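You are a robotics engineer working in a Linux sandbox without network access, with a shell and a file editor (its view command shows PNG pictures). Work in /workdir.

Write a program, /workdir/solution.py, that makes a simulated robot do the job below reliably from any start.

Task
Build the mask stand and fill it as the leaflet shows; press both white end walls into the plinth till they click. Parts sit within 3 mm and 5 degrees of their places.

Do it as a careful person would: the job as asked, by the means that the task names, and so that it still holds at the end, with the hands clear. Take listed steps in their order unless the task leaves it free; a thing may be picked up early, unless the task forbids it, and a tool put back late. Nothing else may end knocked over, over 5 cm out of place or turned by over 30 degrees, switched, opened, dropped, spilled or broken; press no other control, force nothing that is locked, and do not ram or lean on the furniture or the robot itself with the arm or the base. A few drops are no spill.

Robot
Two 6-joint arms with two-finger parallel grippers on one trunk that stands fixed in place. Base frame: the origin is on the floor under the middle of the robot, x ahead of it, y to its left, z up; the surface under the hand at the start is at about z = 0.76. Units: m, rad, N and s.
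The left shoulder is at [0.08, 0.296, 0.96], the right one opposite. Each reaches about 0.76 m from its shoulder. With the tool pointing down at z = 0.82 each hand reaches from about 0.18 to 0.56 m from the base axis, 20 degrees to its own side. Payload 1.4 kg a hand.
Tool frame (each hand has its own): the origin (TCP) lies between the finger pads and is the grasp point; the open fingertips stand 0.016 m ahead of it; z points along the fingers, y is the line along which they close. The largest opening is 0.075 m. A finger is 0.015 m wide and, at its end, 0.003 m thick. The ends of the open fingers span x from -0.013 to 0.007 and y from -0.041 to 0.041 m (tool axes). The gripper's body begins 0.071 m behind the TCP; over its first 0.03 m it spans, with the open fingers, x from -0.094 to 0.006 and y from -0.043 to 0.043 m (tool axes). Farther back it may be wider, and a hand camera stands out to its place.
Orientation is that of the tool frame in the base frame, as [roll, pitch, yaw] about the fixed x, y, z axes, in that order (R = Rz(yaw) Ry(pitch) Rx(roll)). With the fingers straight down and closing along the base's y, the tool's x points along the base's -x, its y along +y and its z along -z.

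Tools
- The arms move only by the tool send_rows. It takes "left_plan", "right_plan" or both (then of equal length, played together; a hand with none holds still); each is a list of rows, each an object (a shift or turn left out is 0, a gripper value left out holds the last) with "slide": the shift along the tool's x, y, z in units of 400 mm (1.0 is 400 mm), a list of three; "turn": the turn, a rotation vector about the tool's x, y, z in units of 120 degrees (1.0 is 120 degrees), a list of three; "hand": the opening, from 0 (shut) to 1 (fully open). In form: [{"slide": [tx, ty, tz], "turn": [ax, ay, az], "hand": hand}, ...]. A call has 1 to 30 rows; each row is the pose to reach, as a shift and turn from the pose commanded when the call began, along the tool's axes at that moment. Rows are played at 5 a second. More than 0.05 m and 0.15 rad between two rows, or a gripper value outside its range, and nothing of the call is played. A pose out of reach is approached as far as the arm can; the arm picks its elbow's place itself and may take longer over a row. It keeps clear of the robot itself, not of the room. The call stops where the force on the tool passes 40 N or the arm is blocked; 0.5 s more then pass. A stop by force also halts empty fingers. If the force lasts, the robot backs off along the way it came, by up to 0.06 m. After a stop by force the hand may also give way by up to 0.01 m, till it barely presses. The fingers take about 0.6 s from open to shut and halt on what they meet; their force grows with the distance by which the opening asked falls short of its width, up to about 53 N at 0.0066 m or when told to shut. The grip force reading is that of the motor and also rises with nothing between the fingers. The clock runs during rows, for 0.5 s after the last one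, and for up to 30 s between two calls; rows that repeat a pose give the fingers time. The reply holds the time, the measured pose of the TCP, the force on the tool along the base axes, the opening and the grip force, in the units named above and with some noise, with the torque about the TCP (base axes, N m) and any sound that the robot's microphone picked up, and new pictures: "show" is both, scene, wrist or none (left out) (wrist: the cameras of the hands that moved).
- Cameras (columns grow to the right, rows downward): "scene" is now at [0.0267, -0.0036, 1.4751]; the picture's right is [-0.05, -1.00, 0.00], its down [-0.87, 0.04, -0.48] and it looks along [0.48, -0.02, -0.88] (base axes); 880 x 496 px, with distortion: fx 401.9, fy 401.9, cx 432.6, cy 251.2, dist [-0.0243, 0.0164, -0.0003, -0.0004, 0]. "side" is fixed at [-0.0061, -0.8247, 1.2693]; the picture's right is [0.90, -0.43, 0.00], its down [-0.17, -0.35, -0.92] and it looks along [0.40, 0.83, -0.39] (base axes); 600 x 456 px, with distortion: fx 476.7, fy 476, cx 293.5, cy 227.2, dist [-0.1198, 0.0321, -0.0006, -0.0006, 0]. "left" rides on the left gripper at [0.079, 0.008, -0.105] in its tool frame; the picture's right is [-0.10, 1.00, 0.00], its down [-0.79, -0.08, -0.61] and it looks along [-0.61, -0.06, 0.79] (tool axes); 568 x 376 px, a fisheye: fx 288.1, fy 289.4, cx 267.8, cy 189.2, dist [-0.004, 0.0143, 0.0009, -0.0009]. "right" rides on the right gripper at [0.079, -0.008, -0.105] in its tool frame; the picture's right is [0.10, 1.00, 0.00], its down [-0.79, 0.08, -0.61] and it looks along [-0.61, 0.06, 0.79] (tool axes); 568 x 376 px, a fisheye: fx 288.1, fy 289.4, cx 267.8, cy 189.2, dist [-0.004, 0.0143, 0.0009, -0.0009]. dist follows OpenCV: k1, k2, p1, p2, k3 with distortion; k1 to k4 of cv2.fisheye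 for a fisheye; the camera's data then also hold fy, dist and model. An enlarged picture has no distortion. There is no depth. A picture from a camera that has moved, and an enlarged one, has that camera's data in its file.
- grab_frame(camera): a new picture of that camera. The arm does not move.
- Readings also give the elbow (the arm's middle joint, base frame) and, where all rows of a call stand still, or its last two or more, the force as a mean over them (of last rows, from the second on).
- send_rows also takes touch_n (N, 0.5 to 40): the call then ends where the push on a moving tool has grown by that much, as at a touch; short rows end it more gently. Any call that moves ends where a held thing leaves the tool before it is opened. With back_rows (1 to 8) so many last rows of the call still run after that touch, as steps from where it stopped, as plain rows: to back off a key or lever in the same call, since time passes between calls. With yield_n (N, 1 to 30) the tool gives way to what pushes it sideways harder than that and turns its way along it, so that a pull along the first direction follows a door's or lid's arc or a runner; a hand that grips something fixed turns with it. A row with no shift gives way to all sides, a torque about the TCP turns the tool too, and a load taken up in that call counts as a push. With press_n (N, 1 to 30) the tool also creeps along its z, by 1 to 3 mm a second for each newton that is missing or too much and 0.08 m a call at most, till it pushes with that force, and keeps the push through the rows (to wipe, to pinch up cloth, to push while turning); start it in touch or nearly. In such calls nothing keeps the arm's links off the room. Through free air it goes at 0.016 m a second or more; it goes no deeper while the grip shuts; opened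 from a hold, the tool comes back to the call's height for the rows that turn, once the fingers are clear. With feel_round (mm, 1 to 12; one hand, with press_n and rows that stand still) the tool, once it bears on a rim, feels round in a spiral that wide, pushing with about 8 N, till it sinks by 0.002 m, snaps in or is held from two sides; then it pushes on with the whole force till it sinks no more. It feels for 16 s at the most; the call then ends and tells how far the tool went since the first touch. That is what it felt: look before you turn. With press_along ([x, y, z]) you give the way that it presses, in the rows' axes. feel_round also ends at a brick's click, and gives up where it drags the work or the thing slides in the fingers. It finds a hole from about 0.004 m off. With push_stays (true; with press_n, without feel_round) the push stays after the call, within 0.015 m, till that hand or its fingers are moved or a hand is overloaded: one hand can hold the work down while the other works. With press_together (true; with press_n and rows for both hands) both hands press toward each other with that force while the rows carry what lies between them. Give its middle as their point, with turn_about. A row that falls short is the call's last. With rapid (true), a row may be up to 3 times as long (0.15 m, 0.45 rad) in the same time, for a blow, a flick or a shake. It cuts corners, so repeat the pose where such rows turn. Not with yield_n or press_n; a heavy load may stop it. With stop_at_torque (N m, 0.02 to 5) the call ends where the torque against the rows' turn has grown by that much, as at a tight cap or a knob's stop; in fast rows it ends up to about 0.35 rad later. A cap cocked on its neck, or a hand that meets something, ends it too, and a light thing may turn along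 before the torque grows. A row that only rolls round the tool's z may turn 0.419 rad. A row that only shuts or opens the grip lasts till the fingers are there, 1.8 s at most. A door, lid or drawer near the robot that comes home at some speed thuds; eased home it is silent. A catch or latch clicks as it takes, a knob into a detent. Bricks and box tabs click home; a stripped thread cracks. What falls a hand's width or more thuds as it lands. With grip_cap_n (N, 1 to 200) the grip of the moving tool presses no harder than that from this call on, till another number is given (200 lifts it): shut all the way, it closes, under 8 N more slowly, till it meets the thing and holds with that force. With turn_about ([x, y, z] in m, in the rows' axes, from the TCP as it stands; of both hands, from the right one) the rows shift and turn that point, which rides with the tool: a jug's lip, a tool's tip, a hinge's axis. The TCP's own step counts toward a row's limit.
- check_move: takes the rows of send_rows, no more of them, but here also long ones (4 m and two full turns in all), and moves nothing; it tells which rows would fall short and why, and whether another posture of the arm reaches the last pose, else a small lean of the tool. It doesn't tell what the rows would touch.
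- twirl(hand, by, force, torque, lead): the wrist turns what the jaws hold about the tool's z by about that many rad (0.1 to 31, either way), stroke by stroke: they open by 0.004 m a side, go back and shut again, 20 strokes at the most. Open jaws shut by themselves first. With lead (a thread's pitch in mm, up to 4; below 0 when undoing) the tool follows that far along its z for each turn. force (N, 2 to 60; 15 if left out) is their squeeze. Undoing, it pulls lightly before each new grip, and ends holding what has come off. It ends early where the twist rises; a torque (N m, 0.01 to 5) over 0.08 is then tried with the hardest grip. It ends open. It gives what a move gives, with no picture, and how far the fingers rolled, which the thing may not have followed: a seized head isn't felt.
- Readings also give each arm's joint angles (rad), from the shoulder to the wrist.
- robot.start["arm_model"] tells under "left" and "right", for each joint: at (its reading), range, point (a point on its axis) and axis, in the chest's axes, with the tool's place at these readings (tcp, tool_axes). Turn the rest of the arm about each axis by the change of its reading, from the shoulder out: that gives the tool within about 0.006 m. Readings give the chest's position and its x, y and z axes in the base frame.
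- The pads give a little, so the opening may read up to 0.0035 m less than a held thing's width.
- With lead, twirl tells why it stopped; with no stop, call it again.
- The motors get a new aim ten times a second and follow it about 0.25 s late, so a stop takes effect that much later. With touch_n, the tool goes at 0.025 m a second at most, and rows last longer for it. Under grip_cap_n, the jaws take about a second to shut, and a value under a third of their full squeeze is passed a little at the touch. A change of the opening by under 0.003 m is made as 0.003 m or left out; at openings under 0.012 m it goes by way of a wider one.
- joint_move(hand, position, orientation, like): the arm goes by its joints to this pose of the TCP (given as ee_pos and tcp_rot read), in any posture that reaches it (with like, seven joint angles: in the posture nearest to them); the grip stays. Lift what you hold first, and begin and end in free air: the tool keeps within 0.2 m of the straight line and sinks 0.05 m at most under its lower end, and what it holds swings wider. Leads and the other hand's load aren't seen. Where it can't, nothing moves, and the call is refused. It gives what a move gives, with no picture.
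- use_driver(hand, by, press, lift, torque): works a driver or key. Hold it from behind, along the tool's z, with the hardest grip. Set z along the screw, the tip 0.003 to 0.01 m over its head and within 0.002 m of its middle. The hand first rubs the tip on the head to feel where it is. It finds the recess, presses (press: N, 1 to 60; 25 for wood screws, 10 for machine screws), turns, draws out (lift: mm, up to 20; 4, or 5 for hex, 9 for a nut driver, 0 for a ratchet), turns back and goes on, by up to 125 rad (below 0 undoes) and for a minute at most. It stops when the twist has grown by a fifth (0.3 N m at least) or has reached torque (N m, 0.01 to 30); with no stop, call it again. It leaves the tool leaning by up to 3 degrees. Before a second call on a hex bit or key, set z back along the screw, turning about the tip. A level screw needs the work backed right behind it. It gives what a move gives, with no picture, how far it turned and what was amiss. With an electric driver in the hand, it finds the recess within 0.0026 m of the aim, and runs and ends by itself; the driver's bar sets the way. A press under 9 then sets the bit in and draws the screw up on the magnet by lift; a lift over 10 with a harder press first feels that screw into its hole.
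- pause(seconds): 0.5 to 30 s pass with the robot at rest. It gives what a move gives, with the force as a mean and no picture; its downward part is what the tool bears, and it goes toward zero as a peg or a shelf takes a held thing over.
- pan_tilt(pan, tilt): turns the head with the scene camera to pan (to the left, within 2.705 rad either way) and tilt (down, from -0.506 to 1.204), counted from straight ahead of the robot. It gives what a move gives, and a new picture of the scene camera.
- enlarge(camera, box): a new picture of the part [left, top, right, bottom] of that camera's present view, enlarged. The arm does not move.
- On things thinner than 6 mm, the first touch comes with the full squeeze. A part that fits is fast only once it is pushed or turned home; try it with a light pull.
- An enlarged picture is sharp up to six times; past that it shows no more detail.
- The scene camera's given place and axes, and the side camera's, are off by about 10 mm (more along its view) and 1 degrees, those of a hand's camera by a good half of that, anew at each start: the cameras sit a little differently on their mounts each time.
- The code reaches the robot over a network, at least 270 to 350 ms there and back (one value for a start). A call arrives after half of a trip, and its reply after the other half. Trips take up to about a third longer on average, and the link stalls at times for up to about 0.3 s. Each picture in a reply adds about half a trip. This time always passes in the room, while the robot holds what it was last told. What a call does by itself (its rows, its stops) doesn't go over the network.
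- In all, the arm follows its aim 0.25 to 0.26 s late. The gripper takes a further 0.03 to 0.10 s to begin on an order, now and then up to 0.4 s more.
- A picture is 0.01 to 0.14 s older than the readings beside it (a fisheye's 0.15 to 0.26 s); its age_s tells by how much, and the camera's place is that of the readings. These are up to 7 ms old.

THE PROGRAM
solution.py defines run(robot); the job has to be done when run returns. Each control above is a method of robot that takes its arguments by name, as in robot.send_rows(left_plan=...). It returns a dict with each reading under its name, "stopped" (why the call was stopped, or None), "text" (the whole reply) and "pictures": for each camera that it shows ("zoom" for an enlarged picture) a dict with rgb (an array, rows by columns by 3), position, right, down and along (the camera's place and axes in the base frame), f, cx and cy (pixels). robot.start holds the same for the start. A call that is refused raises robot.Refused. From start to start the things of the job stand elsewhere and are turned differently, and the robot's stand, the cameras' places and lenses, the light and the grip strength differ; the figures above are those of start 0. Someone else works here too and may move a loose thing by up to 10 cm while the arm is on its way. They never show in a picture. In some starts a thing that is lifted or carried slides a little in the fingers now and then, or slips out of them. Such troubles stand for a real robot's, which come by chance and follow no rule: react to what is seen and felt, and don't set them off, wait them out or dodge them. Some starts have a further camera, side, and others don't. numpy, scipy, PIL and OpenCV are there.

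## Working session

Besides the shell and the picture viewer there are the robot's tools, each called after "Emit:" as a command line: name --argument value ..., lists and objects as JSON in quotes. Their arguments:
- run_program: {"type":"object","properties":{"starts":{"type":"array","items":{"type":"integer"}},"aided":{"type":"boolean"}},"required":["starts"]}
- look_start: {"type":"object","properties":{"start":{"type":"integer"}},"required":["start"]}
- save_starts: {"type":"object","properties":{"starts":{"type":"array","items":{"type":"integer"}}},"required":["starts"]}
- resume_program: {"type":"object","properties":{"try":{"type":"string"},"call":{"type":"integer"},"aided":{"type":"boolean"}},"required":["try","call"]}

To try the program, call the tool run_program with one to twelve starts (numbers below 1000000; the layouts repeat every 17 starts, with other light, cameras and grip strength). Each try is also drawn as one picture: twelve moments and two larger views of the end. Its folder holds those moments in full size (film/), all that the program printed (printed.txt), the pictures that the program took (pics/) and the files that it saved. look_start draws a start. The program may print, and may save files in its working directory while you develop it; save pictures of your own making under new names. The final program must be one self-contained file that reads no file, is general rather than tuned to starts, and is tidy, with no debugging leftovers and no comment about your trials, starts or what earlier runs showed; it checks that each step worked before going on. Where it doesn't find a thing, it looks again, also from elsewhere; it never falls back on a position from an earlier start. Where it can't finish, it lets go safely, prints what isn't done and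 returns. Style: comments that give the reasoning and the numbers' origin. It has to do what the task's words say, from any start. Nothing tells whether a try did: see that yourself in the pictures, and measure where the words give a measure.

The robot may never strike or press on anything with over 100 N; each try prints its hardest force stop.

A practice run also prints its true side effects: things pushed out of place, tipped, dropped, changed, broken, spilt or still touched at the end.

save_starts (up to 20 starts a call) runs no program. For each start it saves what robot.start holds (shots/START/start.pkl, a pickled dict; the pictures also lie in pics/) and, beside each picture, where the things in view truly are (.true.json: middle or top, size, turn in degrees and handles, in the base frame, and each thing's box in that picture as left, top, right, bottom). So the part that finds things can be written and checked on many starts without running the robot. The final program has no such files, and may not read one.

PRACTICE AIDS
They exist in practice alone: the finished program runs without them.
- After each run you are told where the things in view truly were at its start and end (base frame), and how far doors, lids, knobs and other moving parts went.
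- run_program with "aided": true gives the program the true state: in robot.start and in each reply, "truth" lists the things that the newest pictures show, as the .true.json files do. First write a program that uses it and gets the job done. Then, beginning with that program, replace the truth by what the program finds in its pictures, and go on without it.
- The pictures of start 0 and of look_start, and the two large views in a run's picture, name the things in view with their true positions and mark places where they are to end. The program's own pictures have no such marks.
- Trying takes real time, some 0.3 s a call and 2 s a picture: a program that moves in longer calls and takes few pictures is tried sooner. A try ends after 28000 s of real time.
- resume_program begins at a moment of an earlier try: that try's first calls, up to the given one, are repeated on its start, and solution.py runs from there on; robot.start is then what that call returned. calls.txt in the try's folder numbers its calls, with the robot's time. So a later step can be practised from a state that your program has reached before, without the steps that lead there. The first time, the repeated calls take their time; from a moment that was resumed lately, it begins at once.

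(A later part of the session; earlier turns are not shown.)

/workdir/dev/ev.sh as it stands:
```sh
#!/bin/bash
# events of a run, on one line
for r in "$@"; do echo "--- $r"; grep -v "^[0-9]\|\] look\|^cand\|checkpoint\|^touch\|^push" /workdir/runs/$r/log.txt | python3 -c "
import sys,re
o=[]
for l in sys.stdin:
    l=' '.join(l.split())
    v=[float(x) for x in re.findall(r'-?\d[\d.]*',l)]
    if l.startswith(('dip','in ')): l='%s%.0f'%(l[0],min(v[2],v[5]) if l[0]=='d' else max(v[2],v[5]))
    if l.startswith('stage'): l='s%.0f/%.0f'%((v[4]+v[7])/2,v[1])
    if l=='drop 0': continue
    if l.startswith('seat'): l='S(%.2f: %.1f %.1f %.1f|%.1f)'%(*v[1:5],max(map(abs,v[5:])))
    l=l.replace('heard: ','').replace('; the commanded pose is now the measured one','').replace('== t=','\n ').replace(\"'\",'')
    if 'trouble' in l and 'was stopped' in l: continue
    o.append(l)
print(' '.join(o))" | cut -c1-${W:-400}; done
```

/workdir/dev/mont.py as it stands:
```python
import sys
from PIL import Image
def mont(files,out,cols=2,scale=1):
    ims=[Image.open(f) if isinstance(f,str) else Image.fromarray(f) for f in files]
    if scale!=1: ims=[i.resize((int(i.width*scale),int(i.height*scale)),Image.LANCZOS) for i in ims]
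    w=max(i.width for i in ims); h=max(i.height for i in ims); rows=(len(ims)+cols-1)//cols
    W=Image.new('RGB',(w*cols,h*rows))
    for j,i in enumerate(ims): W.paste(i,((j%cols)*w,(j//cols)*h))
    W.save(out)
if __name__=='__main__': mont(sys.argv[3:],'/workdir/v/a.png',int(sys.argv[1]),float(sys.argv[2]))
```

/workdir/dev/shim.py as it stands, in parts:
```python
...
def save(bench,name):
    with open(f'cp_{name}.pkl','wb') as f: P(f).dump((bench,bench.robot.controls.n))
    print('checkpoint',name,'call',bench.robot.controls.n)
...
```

View /workdir/v/a.png

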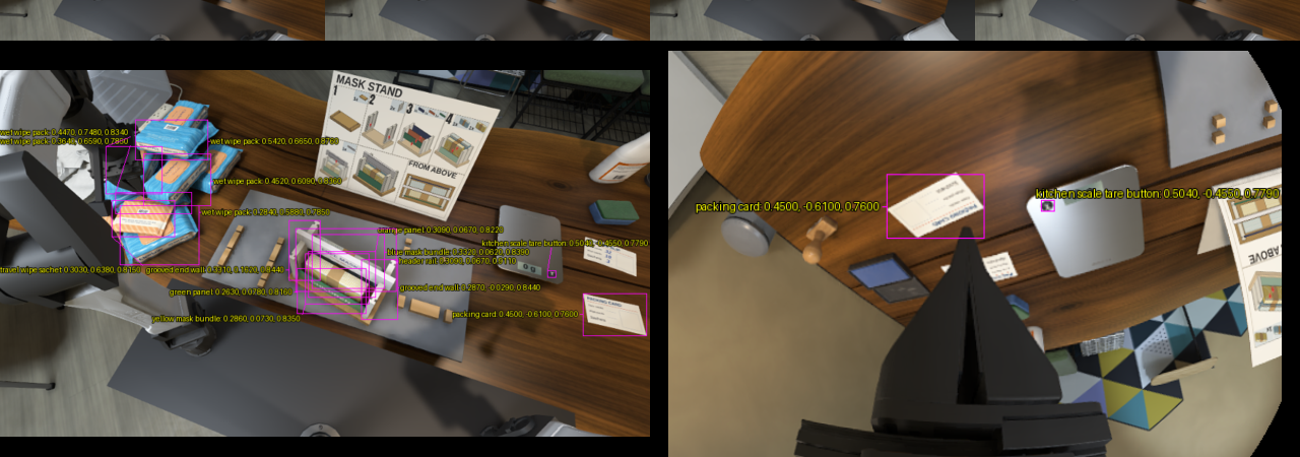

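```bash
cd /workdir/dev; for r in ../runs/045_* ../runs/053_*; do W=3000 ./ev.sh $(basename $r) | grep -o "skid [-0-9. ]*\( [dis][-0-9/]*\| \[[0-9]*\] [a-z]*\)*" | sed 's/skid//' | tr '\n' '|' | sed "s/^/$(basename $r) /"; echo; done; grep "^dip\|^in \|^skid" ../runs/053_start142/log.txt | head -24; echo;  grep "^dip\|^in \|^skid" ../runs/053_start147/log.txt | head -14; echo; grep "^dip\|^in \|^skid" ../runs/053_start151/log.txt | head -20
```

```text
045_start103  -0.4 5 d-8 i-7| -0.36 3 d-9 i-10|
045_start104  0.37 6 d-7 i-5 s6/4 s1/2| 0.21 4 d-10 i-10|
045_start105  -0.31 7 d-10 i-13| 0.23 3 d-10 i-11|
045_start108  0.27 6 d-9 i-4 s2/0| -0.06 4 d-9 i-10|
045_start109  -0.25 5 d-10 i-10| -0.37 3 d-10 i-10|
045_start111  -0.28 4 d-9 i-10| -0.06 3 d-10 i-9|
045_start112  0.28 5 d-9 i-8 s4/0| 0.16 3 d-11 i-10|
045_start113  -0.11 3 d-9 i-9| -0.28 6 d-8 i-8 s4/1|
045_start115  -0.28 6 d-7 i-8| -0.22 3 d-11 i-9|
045_start116  0.22 5 d-8 i-9 s5/2| 0.26 3 d-11 i-11|
045_start117  0.29 6 d-0 d-8 i-9| 0.25 5 d-9 i-9|
045_start134  -0.27 6 d-1 d-1 d-2 d-11 i-6 s5/2| -0.24 5 d-2 d-9 i-0 d-11 i-8 s5/1|
053_start138  0.35 6 d-10 i-10| 0.17 4 d-8 i-7 s2/0|
053_start139  0.32 6 d-0 d-8 i-10| -0.19 3 d-9 i-10|

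053_start141  0.29 5 d-9 i-8 s6/2 s2/1| 0.2 3 d-10 i-9|
053_start142  0.3 6 d6 d3 d2 d2 d2 d1 d1 d0 d1| 0.3 6 d6 d6 d5 d3 d1 d0 d-0 d1 d0| 0.29 6 d-8 i-11| 0.22 3 d-11 i-11|
053_start144  0.26 6 d-10 i-10| -0.11 3 d-9 i-8 s4/1|
053_start145  -0.25 4 d-10 i-9| 0.06 3 d-10 i-10|
053_start147  0.25 6 d0 d-10 i1 d-8 i1 d-9 i1 d-7 i1 d-10 i-7 s7/3 s3/4| -0.1 5 d-10 i-11|
053_start148  -0.35 6 d-7 i-6 s3/1|
053_start149  0.23 7 d-11 i-10| 0.25 3 d-10 i-11|
053_start151  0.29 6 d-2 i-3 s6/10| 0.25 6 d-4 i1 d-4 i1 d0 d-0 d-4 i1 d-0 d-4 i1 d0 d-4 i1| 0.34 5 d-8 i-8 s3/0|
053_start152  0.33 7 d-4 i-3 s14/10 s10/18| -0.34 7 d-6 i-2 d-6 i-10| 0.29 3 d-9 i-9|
skid 0.3 6
dip [-0.14 -5.88 18.69 -0.69 -6.64  5.66]
dip [-0.93 -6.19 15.29 -0.95 -6.91  2.56]
dip [-1.4  -6.5  14.86 -1.81 -7.21  2.31]
dip [ 1.04 -8.   14.65  0.89 -8.74  1.83]
dip [-0.34 -6.51 14.69 -0.68 -7.24  1.94]
dip [-0.52 -6.16 14.21 -0.73 -6.94  1.04]
dip [ -1.33  -9.21  14.7   -1.51 -10.02   1.24]
dip [ 0.73 -7.89 13.46  0.44 -8.65  0.43]
dip [-1.35 -7.36 14.25 -1.87 -8.14  1.11]
skid 0.3 6
dip [  0.77 -12.1   21.52   0.34 -13.15   6.23]
dip [-0.32 -9.09 19.79 -0.06 -9.96  5.88]
dip [ 0.07 -7.63 18.27 -0.49 -8.45  4.76]
dip [ 0.47 -7.46 16.95 -0.31 -8.33  3.03]
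dip [-0.88 -6.57 13.81 -1.11 -7.31  0.98]
dip [-0.46 -7.33 14.07 -1.17 -8.17  0.39]
dip [ -2.12 -11.44  14.34  -2.31 -12.37  -0.07]
dip [  0.31 -10.07  14.75   0.24 -10.96   0.7 ]
dip [ -1.91 -10.72  14.57  -2.37 -11.63   0.29]
skid 0.29 6
dip [-0.64 -5.83  3.7  -0.32 -6.49 -8.46]
in [ -0.62  -0.88 -10.73  -0.16  -0.88 -11.55]
skid 0.22 3

skid 0.25 6
dip [  4.61 -11.12  14.36   4.5  -12.     0.41]
dip [-0.22 -5.49  1.93 -0.25 -6.09 -9.68]
in [ 0.61 -2.47  1.46 -1.17 -2.49  0.39]
dip [ 0.59 -5.51  3.97  0.34 -6.15 -7.96]
in [ 1.01 -3.94  1.33 -1.15 -3.97 -0.46]
dip [ 1.6  -5.58  3.19  1.64 -6.23 -8.84]
in [ 1.11  1.29  0.54 -1.04  1.27  1.02]
dip [-0.45 -6.25  5.42 -0.61 -6.95 -7.1 ]
in [ 0.57 -6.59  1.34 -0.91 -6.65 -2.1 ]
dip [ -0.42  -4.25   1.59  -0.56  -4.88 -10.34]
in [ 0.68  6.35 -8.49 -1.19  6.32 -6.66]
skid -0.1 5
dip [  0.08   5.43 -10.25  -0.13   4.82   1.41]

skid 0.29 6
dip [ 0.46 -7.61 10.56  0.05 -8.33 -2.14]
in [ 5.35 -3.   -3.06  0.9  -3.09 -4.18]
skid 0.25 6
dip [ 1.42 -6.76  9.22 -0.39 -7.5  -3.53]
in [ 3.1  -7.    1.2  -0.74 -7.09 -1.36]
dip [ 1.56 -6.94  8.58 -0.44 -7.68 -4.1 ]
in [ 3.72 -7.39  1.14 -0.78 -7.51 -1.63]
dip [ 4.2  -8.76 13.53  3.75 -9.57  0.1 ]
dip [ 4.3  -8.13 13.1   3.43 -8.93 -0.24]
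dip [ 1.54 -8.75  9.11 -0.44 -9.53 -3.99]
in [  3.51 -10.03   1.14  -0.72 -10.16  -1.89]
dip [ 4.56 -7.63 13.26  4.32 -8.47 -0.4 ]
dip [ 1.96 -7.54  8.96  0.42 -8.27 -3.74]
in [ 3.78 -7.03  1.18 -0.8  -7.14 -0.68]
dip [ 7.01 -8.67 13.74  6.74 -9.48  0.35]
dip [ 0.34 -8.38  9.49 -0.84 -9.16 -3.67]
in [ 4.56 -6.21  1.3  -0.86 -6.36 -0.73]
skid 0.34 5
dip [ 0.23 -4.86  3.31  0.15 -5.47 -8.36]
```

```bash
cd /workdir; ls runs/053_start142/o0[3-9]*; python3 - <<'E'
from PIL import Image
im=Image.open('/workdir/runs/053_start142/o053.jpg'); print(im.size); im.save('/workdir/v/a.png')
E
```

```text
runs/053_start142/o032.jpg
runs/053_start142/o036.jpg
runs/053_start142/o039.jpg
runs/053_start142/o048.jpg
runs/053_start142/o053.jpg
runs/053_start142/o060.jpg
runs/053_start142/o066.jpg
runs/053_start142/o075.jpg
runs/053_start142/o082.jpg
runs/053_start142/o089.jpg
runs/053_start142/o098.jpg
(1448, 568)
```

View /workdir/v/a.png

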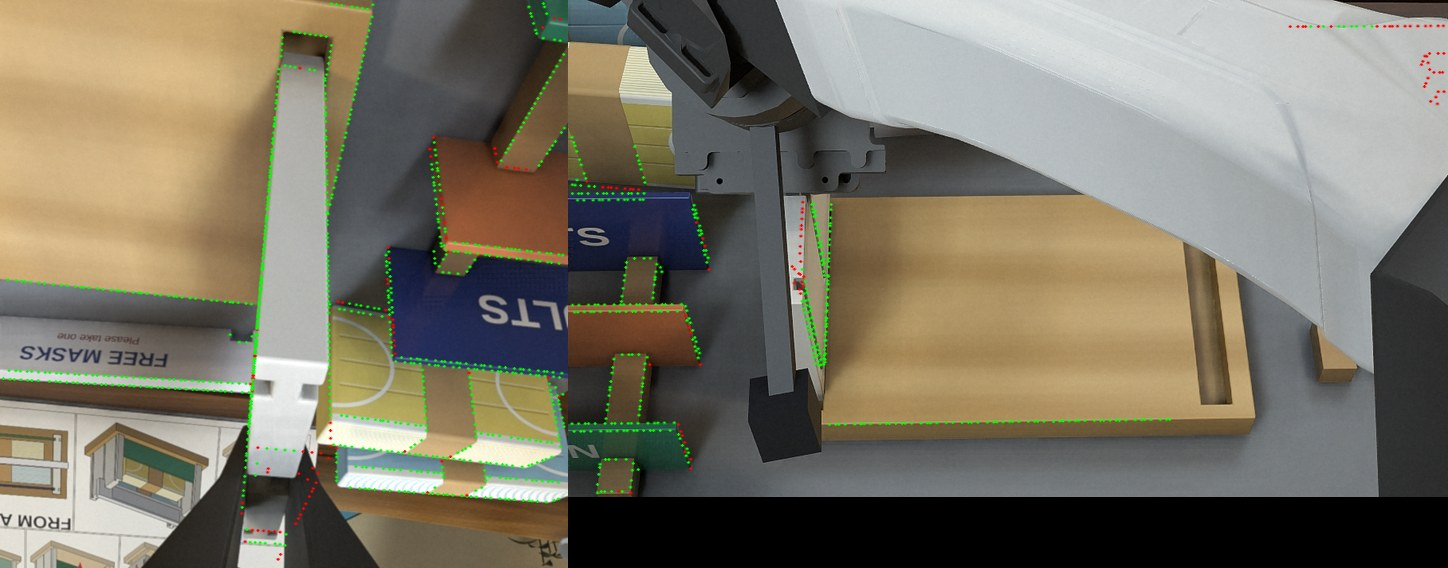

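```bash
cd /workdir; cat src/40_vision.py; python3 - <<'E'
from PIL import Image
import sys; sys.path.insert(0,'dev'); from mont import mont
import numpy as np
mont([np.array(Image.open('/workdir/runs/053_start142/o%03d.jpg'%n))[:,:568] for n in (32,36,39)],'/workdir/v/a.png',3,.8)
E
```

```text
# ----------------------------------------------------- fitting to pictures

class Body:
    """A thing or a camera with a pose T in the room. It may ride on another."""

    landmark = True  # whether a camera may take its bearings from it

    def __init__(self, name, shape=None, T=None):
        self.name, self.shape = name, shape
        self.carrier, self.local = None, T

    @property
    def T(self):
        if self.carrier is None or self.local is None:
            return self.local
        return None if self.carrier.T is None else self.carrier.T @ self.local

    @T.setter
    def T(self, T):
        alone = self.carrier is None or T is None
        self.local = T if alone else inverse(self.carrier.T) @ T

    def ride_on(self, carrier):
        T, self.carrier = self.T, carrier
        self.T = T

    def mover(self, free):
        """The free body that this one moves with, if any."""
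        return self if self in free else self.carrier if self.carrier in free else None


def set_poses(bodies, poses):
    """Carriers first, so that their riders end up where they are told."""
    for body, T in sorted(zip(bodies, poses), key=lambda pair: bool(pair[0].carrier)):
        body.T = T


def camera_pose(picture):
    axes = np.stack([picture[k] for k in ("right", "down", "along")], 1)
    return pose(Rotation.from_matrix(axes).as_matrix(), picture["position"])


class View:
    """An enlarged (so undistorted) picture and the camera that took it."""

    def __init__(self, picture, camera):
        self.camera = camera
        self.f = picture["f"]
        # cx and cy count from the picture's corner, arrays from pixel centres.
        self.centre = np.array([picture["cx"], picture["cy"]]) - 0.5
        self.rgb = np.asarray(picture["rgb"], np.float32)
        self.size = np.array(self.rgb.shape[1::-1])
        smooth = cv2.GaussianBlur(self.rgb, (0, 0), 1.0)
        self.slopes = [cv2.Sobel(smooth, -1, *d, scale=1 / 8)
                       for d in ((1, 0), (0, 1))]
        # Most of a picture is plain, so the median slope is its grain.
        self.grain = np.median(np.linalg.norm(self.slopes[0], axis=2)) + 0.1
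        self.blockers = None  # Boxes of the robot's parts that are in the way

    def project(self, points):
        local = apply(inverse(self.camera.T), points)
        depth = np.maximum(local[..., 2:], 1e-3)
        return self.f * local[..., :2] / depth + self.centre, local[..., 2]

    def holds(self, pixels, border=3):
        return ((pixels > border) & (pixels < self.size - 1 - border)).all(-1)

    def hidden(self, points, solids):
        eye = self.camera.T[:3, 3]
        hidden = np.zeros(len(points), bool)
        if self.blockers:
            hidden = self.blockers.crossed(points, eye) > 0
        for shape, T in solids:
            back = inverse(T)
            hidden[~hidden] = shape.hides(apply(back, points[~hidden]),
                                          apply(back, eye))
        return hidden


def read_pixels(image, pixels):
    grid = np.asarray(pixels, np.float32)
    flat = grid.reshape(-1, 2)
    spare = -len(flat) % 256  # remap takes maps under 32768 rows only
    flat = np.pad(flat, ((0, spare), (0, 0))).reshape(-1, 256, 2)
    got = cv2.remap(image, flat, None, cv2.INTER_LINEAR,
                    borderMode=cv2.BORDER_REPLICATE)
    got = got.reshape(flat.shape[0] * 256, -1)[:grid.size // 2]
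    return got.reshape(grid.shape[:-1] + image.shape[2:])


class Marks:
    """The points of one body's edges that one view should show."""

    PITCH = 6  # pixels between the points used

    def __init__(self, view, body, solids):
        self.view, self.body = view, body
        shape, T = body.shape, body.T
        eye = apply(inverse(T), view.camera.T[:3, 3])
        local, out, facing, rim = shape.outline(eye)
        points = apply(T, local)
        pixels, depth = view.project(points)
        run = view.project(apply(T, local + shape.along * shape.SPACING))[0]
        run -= pixels
        keep = (facing & (depth > 0.03) & view.holds(pixels)
                & (shape.rank < np.linalg.norm(run, axis=1) / self.PITCH))
        lifted = apply(T, shape.points[keep] + out[keep] * 0.2 * MM)
        keep[keep] = ~view.hidden(lifted, solids)
        self.index, self.rim = np.flatnonzero(keep), rim[keep]
        self.points, self.pixels = points[keep], pixels[keep]
        self.normals = unit(run[keep])[:, ::-1] * [1, -1]
        # Pixels that each point moves across its edge for a metre's shift.
        off = (self.pixels - view.centre) / view.f
        slope = np.c_[self.normals, -np.sum(self.normals * off, 1)]
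        self.gain = slope @ view.camera.T[:3, :3].T * view.f / depth[keep, None]

    def __len__(self):
        return len(self.points)

    def jacobian(self, free):
        J = np.zeros((len(self), 6 * len(free)))
        for body, sign in ((self.body.mover(free), 1), (self.view.camera, -1)):
            if body in free:
                k = 6 * free.index(body)
                arm = self.points - body.T[:3, 3]
                J[:, k:k + 6] += sign * np.c_[self.gain, np.cross(arm, self.gain)]
        return J

    def edges(self, reach, most=8):
        """Offsets and strengths (0 to 1) of the picture's edges that run
        past each point, within so many pixels."""
        steps = np.arange(-reach - 1, reach + 2)
        n = self.normals[:, None]
        across = np.zeros((len(self), len(steps), 3), np.float32)
        along = across.copy()
        for side in (-2, 0, 2):
            where = (self.pixels[:, None] + n * steps[:, None]
                     + side * n[..., ::-1] * [1, -1])
            gx, gy = (read_pixels(s, where) for s in self.view.slopes)
            across += (gx * n[..., :1] + gy * n[..., 1:]) / 3
            along += (gx * n[..., 1:] - gy * n[..., :1]) / 3
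        size = np.linalg.norm(across, axis=2)
        before, here, after = size[:, :-2], size[:, 1:-1], size[:, 2:]
        clear = (here - 2 * np.linalg.norm(along, axis=2)[:, 1:-1]
                 - 1.2 * self.view.grain)
        clear = np.maximum(clear, 0) * (here >= before) * (here > after)
        strength = clear / (clear + 2.0)
        curve = np.minimum(before - 2 * here + after, -1e-6)
        offset = steps[1:-1] + np.clip((before - after) / (2 * curve), -1, 1)
        best = np.argsort(-strength, 1)[:, :most]
        pad = ((0, 0), (0, most - best.shape[1]))
        return (np.pad(np.take_along_axis(offset, best, 1), pad),
                np.pad(np.take_along_axis(strength, best, 1), pad))


class Prior:
    """A body is expected at a pose, in the room or relative to an anchor,
    give or take so many millimetres and degrees. These are counted along and
    about its own axes, or those of a frame that rides with it."""

    def __init__(self, body, T, mm, deg, anchor=None, about=at()):
        self.body, self.T, self.anchor, self.about = body, T, anchor, about
        self.spread = np.r_[np.ones(3) * mm * MM, np.ones(3) * deg * DEG]

    def rows(self, free):
        wanted = (self.T if self.anchor is None else self.anchor.T @ self.T) @ self.about
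        scale = np.kron(np.eye(2), wanted[:3, :3].T) / self.spread[:, None]
        J = np.zeros((6, 6 * len(free)))
        for body, sign in ((self.body, 1), (self.anchor, -1)):
            if body in free:
                k = 6 * free.index(body)
                lever = np.eye(6)
                lever[:3, 3:] = np.cross(wanted[:3, 3] - body.T[:3, 3], np.eye(3))
                J[:, k:k + 6] += sign * scale @ lever
        return J, scale @ gap(wanted, self.body.T @ self.about)


EDGE_NOISE = 1.0  # pixels; neighbouring points err alike, so it is generous
STRAY = 0.25      # an edge this weak and right on the spot counts for half


def match(offsets, strengths, moved, blur):
    """For each point, where its edge lies and how sure that is."""
    near = strengths * np.exp(-0.5 * ((offsets - moved[..., None]) / blur) ** 2)
    total = near.sum(-1) + 1e-9
    return (near * offsets).sum(-1) / total, total / (total + STRAY)


def fit_once(marks, free, priors, reach, tries, rng):
    """One linearised fit. Edges are matched softly, first widely and then
    narrowly, from several guesses at once; the best match is taken."""
    J = np.vstack([m.jacobian(free) for m in marks])
    P, miss = (np.concatenate(a) for a in zip(*(p.rows(free) for p in priors)))
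    held, pull = P.T @ P, -P.T @ miss
    loose = np.linalg.inv(held)
    if reach is None:
        wander = np.sqrt(np.sum(J @ loose * J, 1))
        reach = int(np.clip(2.5 * np.percentile(wander, 80), 4, 60))
    offsets, strengths = (np.vstack(a) for a in
                          zip(*(m.edges(reach) for m in marks)))
    steps = rng.multivariate_normal(loose @ pull, loose, tries,
                                    method="cholesky")
    steps[0] = 0
    first = reach / (3 if tries == 1 else 5)
    for blur in np.geomspace(max(first, 1.2), 0.8, 10):
        aim, sure = match(offsets, strengths, steps @ J.T, blur)
        weight = sure / max(EDGE_NOISE, blur) ** 2
        H = (J.T * weight[:, None]) @ J + held
        steps = np.linalg.solve(H, ((weight * aim) @ J + pull)[..., None])[..., 0]
    sure = match(offsets, strengths, steps @ J.T, 1.0)[1]
    cost = np.sum((steps @ P.T + miss) ** 2, 1)
    best = np.argmax(sure.sum(1) - 1.5 * cost)
    set_poses(free, [nudged(body.T, step)
                     for body, step in zip(free, steps[best].reshape(-1, 6))])
    return np.split(sure[best], np.cumsum([len(m) for m in marks])[:-1]), H[best]


class Fit:
    """Moves the free bodies till the edges of the seen ones match the views.
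    All of the solids can hide edges."""

    def __init__(self, views, seen, solids, free, priors, tries=24):
        rng = np.random.default_rng(0)
        self.marks, self.sure, self.free, self.H = [], [], free, None
        rounds = [(None, tries), (6, 1), (3, 1)] if tries else [(4, 1), (3, 1)]
        for reach, count in rounds:
            placed = [(b.shape, b.T) for b in solids]
            marks = [Marks(v, b, placed) for v in views for b in seen
                     if b.mover(free) or v.camera in free and b.landmark]
            self.marks = [m for m in marks if len(m)]
            if not self.marks:
                self.sure = []
                return
            self.sure, self.H = fit_once(self.marks, free, priors, reach,
                                         count, rng)

    def support(self, body=None):
        """How many points should show, and which share found their edge."""
        sure = [s for m, s in zip(self.marks, self.sure) if body in (None, m.body)]
        found = np.concatenate(sure + [[]]) > 0.4
        return len(found), found.sum() / max(len(found), 1)
```

View /workdir/v/a.png

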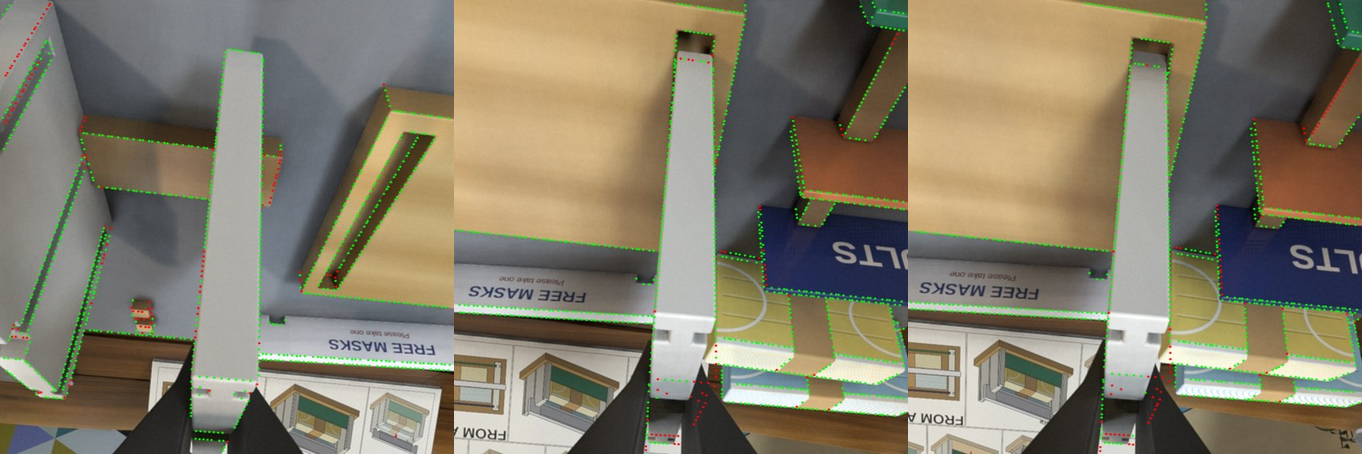

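```bash
cd /workdir; ls -la runs/053_start142/cp_0*; ls runs/053_start142/pics | sed -n 9,60p | grep json | tr '\n' ' '; cat runs/053_start142/pics/021_zoom.json; echo; grep enlarge runs/053_start142/calls.txt | head -24 | tr '\n' ';'; cat dev/lib.py; grep -h "look" runs/053_start*/log.txt | grep -o "grip\[[^]]*\]" | python3 -c "
import sys,re,numpy as np
a=np.array([[float(x) for x in re.findall(r'-?[\d.]+',l)] for l in sys.stdin])
big=a[(np.linalg.norm(a[:,:3],axis=1)>4)|(np.linalg.norm(a[:,3:],axis=1)>4)]
print(len(a)); print(big)"
```

```text
-rw-r--r-- 1 agent agent 5125704 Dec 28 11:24 runs/053_start142/cp_017.pkl
-rw-r--r-- 1 agent agent 5125709 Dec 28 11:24 runs/053_start142/cp_020.pkl
008_zoom.json 009_zoom.json 014_zoom.json 015_zoom.json 022_zoom.json 023_zoom.json 027_zoom.json 028_zoom.json 031_zoom.json 032_zoom.json 035_zoom.json 042_zoom.json 043_zoom.json 047_zoom.json 048_zoom.json 051_zoom.json 052_zoom.json 063_zoom.json 064_zoom.json 069_zoom.json 070_zoom.json 078_zoom.json 079_zoom.json 085_zoom.json 086_zoom.json 096_zoom.json 
6 15.5 s enlarge;7 20.8 s enlarge;10 50.2 s enlarge;11 51.6 s enlarge;16 69.1 s enlarge;17 70.7 s enlarge;20 81.3 s enlarge;21 82.0 s enlarge;23 89.4 s enlarge;24 90.2 s enlarge;26 95.7 s enlarge;31 107.6 s enlarge;32 108.3 s enlarge;35 119.8 s enlarge;36 120.6 s enlarge;38 127.0 s enlarge;39 127.8 s enlarge;47 155.2 s enlarge;48 156.0 s enlarge;52 169.9 s enlarge;53 170.7 s enlarge;59 190.5 s enlarge;60 191.3 s enlarge;65 208.1 s enlarge;import pickle,glob,json,sys,os,time
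from PIL import Image
def load(*names):
    for f in sorted(glob.glob('/workdir/src/*.py')):
        if not names or os.path.basename(f)[:2] in names: exec(compile(open(f).read(),f,'exec'),globals())
def campose(p): return pose(Rotation.from_matrix(np.stack([p['right'],p['down'],p['along']],1)).as_matrix(),p['position'])
def readpic(f):
    p=json.load(open(f[:-4]+'.json')); p['rgb']=np.array(Image.open(f).convert('RGB')); return p
def draw(view,bodies,solids=None,scale=1):
    im=cv2.resize(view.rgb.astype(np.uint8),None,fx=scale,fy=scale,interpolation=cv2.INTER_CUBIC)
    placed=[(b.shape,b.T) for b in (solids or bodies)]
    for b in bodies:
        m=Marks(view,b,placed)
        if not len(m): continue
        o,s=m.edges(3); sure=match(o,s,np.zeros(len(m)),1.0)[1]
        for p,k in zip(m.pixels,sure):
            cv2.circle(im,tuple((((p+0.5)*scale-0.5)*16).astype(int)),int(14),(0,255,0) if k>0.4 else (255,0,0),-1,cv2.LINE_AA,4)
    return im
from mont import mont
616
[[ -0.7   0.   -4.1   0.3  -0.2   0.1]
 [ -2.2  -0.2   3.8   0.1  -1.2  -0.1]
 [  0.5  -0.2   4.    0.7  -0.5  -0.9]
 [ -1.5   7.9   4.1  -2.9   0.   -0.6]
 [  0.1   4.8  -0.4  -1.    0.2   0. ]
 [  0.2  -0.    4.8  -1.1   0.    0. ]
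 [  0.    0.3   4.   -0.9   0.   -0. ]
 [ -0.1   0.6   4.9  -3.4  -0.2   0. ]
 [ -0.2   1.3   6.6  -3.2  -0.1   0. ]
 [  2.3   1.  -13.7  -0.6  -0.7  -1.1]
 [  0.   -0.3   5.8   1.7  -0.6  -0. ]
 [  1.1   3.6  18.2  -9.6   0.4   0.4]
 [  0.    2.9  26.2   0.3   0.3   0.1]
 [ -0.3   1.8  24.9   0.8  -0.7   0.3]
 [ -0.1  -0.    7.5  -0.1  -0.3   0.2]
 [  0.2  -1.1  17.7  -5.1   0.1   0.1]
 [  0.1  -2.6   3.9  -1.4   0.1   0.1]
 [  0.3  -0.1  10.7  -3.7   0.1   0.5]
 [ -1.1  -0.1  -3.9  -0.5  -0.1  -0.5]
 [ -0.2  -2.9   3.6  -0.5   0.3   0. ]
 [ -0.1  -2.7  -5.4  -0.1   1.9   0.1]
 [ -0.6   5.2  -1.6  -0.2   0.8   0.1]
 [  0.4   4.7   0.7  -0.6   0.5   0.1]
 [ -1.3  -0.3 -18.7   4.    0.1  -0.2]
 [  0.3   0.4 -14.3   4.5  -0.6  -0. ]
 [  0.1  -0.4   6.2   0.1   0.2   0.1]
 [ -0.7  -0.   -4.    1.3   0.4  -0.5]
 [ -0.3  -0.   -6.    2.8  -0.   -0.2]
 [  1.5   0.    6.4  -2.6  -0.2   0.6]
 [ -0.8  -0.4   5.6  -1.6  -0.3   0.7]
 [  0.5   8.    4.5  -0.4   1.3   0.2]
 [  0.5  -3.9  -1.   -0.5   0.1  -0.5]
 [ -0.4   4.9   0.9   0.9   0.1   0.8]
 [  0.3  -4.6  -0.9  -1.6  -0.2  -0.8]
 [ -0.4   4.7   0.9   0.8   0.1   0.7]
 [  0.3  -4.8  -0.9  -0.9  -0.1  -0.8]
 [  0.4  -0.    9.5  -2.5  -0.7   0.3]
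 [ -0.4   0.6   4.7   0.3   1.6   0.1]
 [ -1.    1.5   4.6  -1.3  -0.4  -0.4]
 [ -0.2   1.6  -9.6   2.9   1.5   0.1]
 [  0.2   0.4  -4.6   0.8   1.2  -0. ]
 [ -0.5   5.7  -1.4  -0.6  -0.1   1. ]
 [ -0.1   4.2   6.   -3.4  -0.1   0. ]
 [ -0.1  -6.   -0.6  -0.5   0.8  -0.2]
 [  0.1  -0.    6.3   0.7   0.4  -0.2]
 [ -0.5   1.8  -0.    4.1   0.4   1.1]
 [ -0.8   6.2   0.6   0.2   0.5  -0.5]
 [  5.3  -5.7   2.5  -0.3  -0.2  -3. ]
 [  0.1  -2.4  10.2   4.2   0.2   0.2]
 [ -6.5  -2.3  -0.7  -1.6  -1.    6.1]
 [  0.2   7.   -1.1  -0.7  -1.3   0.1]]cat: runs/053_start142/pics/021_zoom.json: No such file or directory
```

```bash
cd /workdir; df -h . | tail -1; du -sh runs; cat src/30_shapes.py | sed -n 1,145p
```

```text
/dev/vda        252G   13G   70G  15% /
11G	runs


# ----------------------------------------------------------------- shapes

def crossed_boxes(boxes, points, eye):
    """The slab test: at which share of the way from each point to the eye
    does the line last leave a box? 0 where it crosses none."""
    with np.errstate(divide="ignore", invalid="ignore"):
        t = (boxes[:, :, None] - points[:, None]) / (eye - points)[:, None]
    enter, leave = t.min(1).max(2), t.max(1).min(2)
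    return np.where((enter < leave) & (enter < 1), leave, 0).max(0, initial=0)


class Shape:
    """A solid made of boxes less box-shaped cuts, with points on its edges.

    Boxes are (x0, x1, y0, y1, z0, z1) in millimetres. Edges are rounded with
    the radius given, which moves their place in a picture a little. Prints
    are straight borders of colour: two ends and the normal of their face.
    """

    SPACING = 1.5 * MM

    def __init__(self, solids, cuts=(), radius=0.5, prints=()):
        self.radius = radius * MM
        every = np.array(list(solids) + list(cuts), float).reshape(-1, 3, 2)
        grid = [np.unique(every[:, a]) for a in range(3)]
        full = np.zeros([len(g) - 1 for g in grid], bool)
        for k, box in enumerate(every):
            cells = [slice(*np.searchsorted(g, b)) for g, b in zip(grid, box)]
            full[tuple(cells)] = k < len(solids)
        grid = [g * MM for g in grid]
        self.low = np.array([g[0] for g in grid])
        self.high = np.array([g[-1] for g in grid])
        self.size = self.high - self.low
        self.middle = (self.high + self.low) / 2
        self.bounds = np.array([self.low, self.high])
        self.boxes = self._merge(full, grid)
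        self.hull = self.boxes if len(solids) > 1 else self.bounds  # cuts filled in
        rows = self._sample_edges(full, grid)
        for first, last, normal in np.array(prints, float):
            count = int(np.linalg.norm(last - first) * MM / self.SPACING)
            rows += [np.r_[p * MM, unit(last - first), normal, normal, False]
                     for p in np.linspace(first, last, count)]
        self.points, self.along, self.face_a, self.face_b, convex = np.split(
            np.array(rows), [3, 6, 9, 12], 1)
        self.convex = convex[:, 0] > 0
        # An evenly spread number for each point, to thin the points out by.
        self.rank = (np.arange(len(rows)) * 0.618034) % 1

    @staticmethod
    def _merge(full, grid):
        """Cover the filled cells with few boxes, for ray tests."""
        boxes, todo = [], full.copy()
        while todo.any():
            low = np.argwhere(todo)[0]
            high = low + 1
            for a in np.argsort(full.shape):
                while high[a] < full.shape[a]:
                    more = high + np.eye(3, dtype=int)[a]
                    if not full[tuple(map(slice, low, more))].all():
                        break
                    high = more
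            todo[tuple(map(slice, low, high))] = False
            boxes.append([[g[i] for g, i in zip(grid, end)]
                          for end in (low, high)])
        return np.array(boxes)

    def _sample_edges(self, full, grid):
        """An edge runs where one or three of four cells round it are full."""
        rows = []
        for a in range(3):
            b, c = (a + 1) % 3, (a + 2) % 3
            cells = np.pad(full.transpose(a, b, c), 1).astype(int)
            for j, k in np.ndindex(len(grid[b]), len(grid[c])):
                round_it = cells[:, j:j + 2, k:k + 2].reshape(-1, 4)
                kind = round_it @ [1, 2, 4, 8]
                ends = np.flatnonzero(np.diff(kind))
                for i, stop in zip(ends, ends[1:]):
                    four = round_it[i + 1]
                    if four.sum() not in (1, 3):
                        continue
                    convex = four.sum() == 1
                    odd = np.argmax(four == convex)
                    sign = -1 if convex else 1
                    sides = (sign * (2 * (odd // 2) - 1) * np.eye(3)[b],
                             sign * (2 * (odd % 2) - 1) * np.eye(3)[c])
                    first = grid[a][i] + self.radius + 0.5 * MM
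                    last = grid[a][stop] - self.radius - 0.5 * MM
                    count = max(1, int((last - first) / self.SPACING))
                    for t in (np.arange(count) + 0.5) / count:
                        p = np.zeros(3)
                        p[[a, b, c]] = (first + t * (last - first),
                                        grid[b][j], grid[c][k])
                        rows.append(np.r_[p, np.eye(3)[a], *sides, convex])
        return rows

    def outline(self, eye):
        """Where the rounded edges appear from an eye in the shape's frame,
        which of them face it, and which of those bound the silhouette."""
        ray = unit(eye - self.points)
        a = np.sum(ray * self.face_a, 1)
        b = np.sum(ray * self.face_b, 1)
        out = unit(self.face_a + self.face_b)
        # A face seen almost edge-on is too thin to show both of its edges.
        rim = self.convex & (np.minimum(a, b) < 0.02)
        facing = np.where(self.convex, np.maximum(a, b) > 0.02,
                          np.minimum(a, b) > 0.1)
        if self.radius >= 2 * MM:  # so round an edge is sharp only in outline
            facing &= rim | ~self.convex
        across = unit(np.cross(ray, self.along))
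        across *= np.sign(np.sum(across * out, 1))[:, None]
        bulge = np.where(rim[:, None], across, out) - self.face_a - self.face_b
        points = self.points + self.radius * self.convex[:, None] * bulge
        return points, out, facing, rim

    def hides(self, points, eye):
        """Whether the solid lies between an eye and each of the points."""
        return crossed_boxes(self.boxes, points[None], eye[None, None]) > 0

    def distance(self, points):
        """Distance of points from the solid; below 0 inside one of its boxes."""
        d = np.maximum(self.boxes[:, 0, None] - points,
                       points - self.boxes[:, 1, None])
        outside = np.linalg.norm(np.maximum(d, 0), axis=2)
        return (outside + np.minimum(d.max(2), 0)).min(0)


class Wire(Shape):
    """Lines (in millimetres) that show from wherever the camera is."""

    def __init__(self, lines):
        rows = [np.r_[p, unit(b - a)] for points in np.array(lines) * MM
                for a, b in zip(points, points[1:])
                for p in np.linspace(a, b, 12)[1:-1]]
        self.points, self.along = np.split(np.array(rows), 2, 1)
        self.rank = np.zeros(len(rows))

    def outline(self, eye):
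        every = np.ones(len(self.points), bool)
        return self.points, 0 * self.points, every, every


def block(thick, long, z0, z1, x=0.0, y=0.0):
    return (x - thick / 2, x + thick / 2, y - long / 2, y + long / 2, z0, z1)
```

```bash
cd /workdir; grep -n "^dip\|^in \|look" runs/053_start147/log.txt | sed -n 5,24p | cut -c1-200; grep -n "^dip\|^in \|look\|^stage" runs/053_start151/log.txt | sed -n 8,30p | cut -c1-200
```

```text
51:  [27] look r d[0.0 0.1 -0.3 | 0.1 -0.0 -0.1] all:2036/0.86 leftwal:534/0.86  grip[0.1 1.8 0.3 | 0.6 0.3 0.3] sd[0.1 0.1 0.1 | 0.0 0.1 0.0] 1.1s
55:  [31] look r d[1.8 -0.5 -3.5 | -1.1 0.1 -0.1] all:1575/0.90 plinth:273/1.00 leftwal:373/0.89  grip[0.5 -3.9 -1.0 | -0.5 0.1 -0.5] sd[0.3 0.1 0.2 | 0.0 0.1 0.1] 1.0s
59:  [34] look r d[-0.3 0.1 -0.6 | 0.1 0.0 0.2] all:1508/0.90 plinth:225/0.98 leftwal:379/0.88  grip[0.0 -0.1 0.0 | -0.1 0.0 0.0] sd[0.3 0.1 0.2 | 0.0 0.1 0.1] 1.0s
66:dip [  4.61 -11.12  14.36   4.5  -12.     0.41]
69:  [43] look r d[0.2 -0.5 0.0 | 0.0 -0.0 -0.1] all:1477/0.91 plinth:194/0.98 leftwal:376/0.89  grip[-0.0 0.1 0.0 | -0.0 -0.1 -0.0] sd[0.3 0.1 0.2 | 0.0 0.1 0.1] 1.1s
74:dip [-0.22 -5.49  1.93 -0.25 -6.09 -9.68]
78:  [51] look r d[0.2 0.3 0.9 | -0.0 -0.0 0.1] all:1531/0.90 plinth:280/0.97 leftwal:378/0.91  grip[-0.1 -1.4 -0.1 | -0.4 -0.3 -0.3] sd[0.2 0.1 0.2 | 0.0 0.1 0.1] 1.0s
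79:in [ 0.61 -2.47  1.46 -1.17 -2.49  0.39]
82:  [54] look r d[-0.7 0.4 -0.9 | -0.0 0.1 0.1] all:1466/0.91 plinth:203/0.99 leftwal:372/0.89  grip[0.1 1.3 0.0 | 0.4 0.3 0.3] sd[0.3 0.1 0.2 | 0.0 0.1 0.1] 1.1s
88:dip [ 0.59 -5.51  3.97  0.34 -6.15 -7.96]
92:  [63] look r d[0.7 -0.5 0.7 | -0.1 -0.1 -0.1] all:1494/0.91 plinth:265/0.99 leftwal:377/0.93  grip[-0.2 -0.8 0.0 | -0.3 -0.2 -0.3] sd[0.3 0.1 0.2 | 0.0 0.1 0.1] 1.1s
93:in [ 1.01 -3.94  1.33 -1.15 -3.97 -0.46]
96:  [66] look r d[-0.1 -0.1 -0.8 | 0.1 -0.0 -0.0] all:1485/0.91 plinth:216/1.00 leftwal:387/0.88  grip[-0.4 4.9 0.9 | 0.9 0.1 0.8] sd[0.2 0.1 0.2 | 0.0 0.1 0.1] 1.2s
102:dip [ 1.6  -5.58  3.19  1.64 -6.23 -8.84]
106:  [75] look r d[0.9 -1.1 1.1 | -0.1 0.1 -0.0] all:1524/0.91 plinth:274/0.99 leftwal:375/0.93  grip[0.3 -4.6 -0.9 | -1.6 -0.2 -0.8] sd[0.2 0.1 0.2 | 0.0 0.1 0.1] 0.9s
107:in [ 1.11  1.29  0.54 -1.04  1.27  1.02]
110:  [78] look r d[-1.6 1.9 -1.0 | -0.0 0.1 0.1] all:1523/0.90 plinth:230/1.00 leftwal:400/0.86  grip[-0.4 -0.8 -0.1 | 0.5 -0.1 -0.5] sd[0.3 0.1 0.2 | 0.0 0.1 0.1] 1.0s
113:dip [-0.45 -6.25  5.42 -0.61 -6.95 -7.1 ]
117:  [84] look r d[1.5 -1.4 0.4 | 0.1 -0.1 -0.0] all:1478/0.91 plinth:261/1.00 leftwal:376/0.92  grip[0.4 0.8 0.0 | 0.2 0.1 0.5] sd[0.3 0.1 0.2 | 0.0 0.1 0.1] 0.9s
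118:in [ 0.57 -6.59  1.34 -0.91 -6.65 -2.1 ]
84:  [60] look r d[0.3 1.4 -9.1 | -0.3 0.2 0.5] all:1432/0.78 plinth:233/0.84 leftwal:299/0.89  grip[-1.3 1.4 -0.2 | -1.2 -0.2 -3.7] sd[0.5 0.2 0.2 | 0.1 0.5 0.1] 1.0s
88:  [63] look r d[2.3 -1.1 -0.4 | 0.0 -0.1 -0.1] all:1525/0.76 plinth:281/0.85 leftwal:388/0.78  grip[-0.2 3.1 -1.4 | 0.7 0.0 0.2] sd[0.5 0.1 0.3 | 0.1 0.3 0.1] 1.0s
95:dip [ 0.46 -7.61 10.56  0.05 -8.33 -2.14]
100:  [74] look r d[-0.9 1.1 -0.3 | 0.1 -0.1 0.1] all:1515/0.78 plinth:289/0.87 leftwal:362/0.84  grip[0.7 -2.1 0.8 | 0.1 0.2 0.2] sd[0.6 0.1 0.3 | 0.1 0.5 0.1] 2.1s
101:in [ 5.35 -3.   -3.06  0.9  -3.09 -4.18]
104:  [77] look r d[1.3 -0.2 0.5 | 0.1 -0.1 -0.0] all:1535/0.79 plinth:271/0.83 leftwal:383/0.89  grip[-0.1 4.2 6.0 | -3.4 -0.1 0.0] sd[0.5 0.1 0.3 | 0.1 0.4 0.1] 1.0s
105:stage 0 10.4 [ 1.81 -0.71  2.96  0.77 -0.83  8.09]
114:  [87] look r d[0.8 0.3 1.2 | 0.2 -0.3 0.1] all:1495/0.86 rightwa:424/0.81  0.6s
117:  [89] look r d[0.4 1.3 0.6 | -0.2 0.3 0.0] all:829/0.86 rightwa:332/0.83  0.4s
121:  [95] look r d[-0.6 0.3 -0.7 | 0.1 -0.1 0.0] all:1447/0.85 rightwa:447/0.75  grip[-0.0 -3.0 -2.0 | 0.1 -0.2 -0.3] sd[0.2 0.1 0.2 | 0.0 0.1 0.1] 0.9s
125:  [98] look r d[-1.1 0.7 -0.9 | 0.2 -0.3 0.2] all:1706/0.86 plinth:363/0.95 rightwa:276/0.79  grip[-1.5 -0.7 -0.6 | 0.2 0.3 -2.4] sd[0.2 0.1 0.3 | 0.1 0.1 0.1] 0.8s
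129:  [101] look r d[0.3 0.1 0.6 | -0.0 0.0 -0.0] all:1674/0.85 plinth:317/0.94 rightwa:270/0.76  grip[-0.2 -1.1 -0.0 | -0.9 -0.2 -0.4] sd[0.4 0.1 0.3 | 0.1 0.2 0.1] 0.8s
136:dip [ 1.42 -6.76  9.22 -0.39 -7.5  -3.53]
140:  [111] look r d[0.4 -0.7 0.1 | 0.1 -0.2 0.1] all:1669/0.87 plinth:393/0.93 rightwa:239/0.85  grip[-0.1 -0.2 -0.1 | -0.0 0.0 -0.1] sd[0.4 0.1 0.3 | 0.1 0.2 0.1] 1.5s
141:in [ 3.1  -7.    1.2  -0.74 -7.09 -1.36]
144:  [114] look r d[-0.2 0.7 0.2 | -0.0 0.2 -0.1] all:1773/0.84 plinth:351/0.94 rightwa:269/0.76  grip[0.1 0.0 0.1 | -0.1 0.1 0.1] sd[0.4 0.1 0.3 | 0.1 0.2 0.1] 0.8s
150:dip [ 1.56 -6.94  8.58 -0.44 -7.68 -4.1 ]
154:  [123] look r d[-0.6 0.6 -0.5 | -0.1 -0.2 0.0] all:1788/0.85 plinth:396/0.96 rightwa:269/0.76  grip[-0.0 0.1 -0.0 | 0.2 0.0 0.0] sd[0.3 0.1 0.3 | 0.1 0.1 0.1] 1.7s
155:in [ 3.72 -7.39  1.14 -0.78 -7.51 -1.63]
158:  [126] look r d[0.6 -1.7 -0.0 | 0.2 0.1 -0.1] all:1819/0.84 plinth:322/0.91 rightwa:278/0.85  grip[-0.1 -0.2 0.0 | -0.2 -0.0 -0.1] sd[0.4 0.1 0.3 | 0.1 0.2 0.1] 0.9s
163:dip [ 4.2  -8.76 13.53  3.75 -9.57  0.1 ]
166:  [133] look r d[-0.7 1.1 0.1 | 0.0 -0.0 0.2] all:1881/0.82 plinth:318/0.92 rightwa:347/0.76  grip[0.0 -0.0 0.0 | -0.1 0.0 0.1] sd[0.4 0.1 0.3 | 0.1 0.2 0.1] 0.9s
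169:dip [ 4.3  -8.13 13.1   3.43 -8.93 -0.24]
```

```bash
cd /workdir; python3 - <<'E'
from PIL import Image
import sys; sys.path.insert(0,'dev'); from mont import mont
import numpy as np
mont([f'/workdir/runs/053_start{s}/o{n:03d}.jpg' for s,n in ((147,75),(151,111))],'/workdir/v/a.png',1,.95)
E
```

```text
(no output)
```

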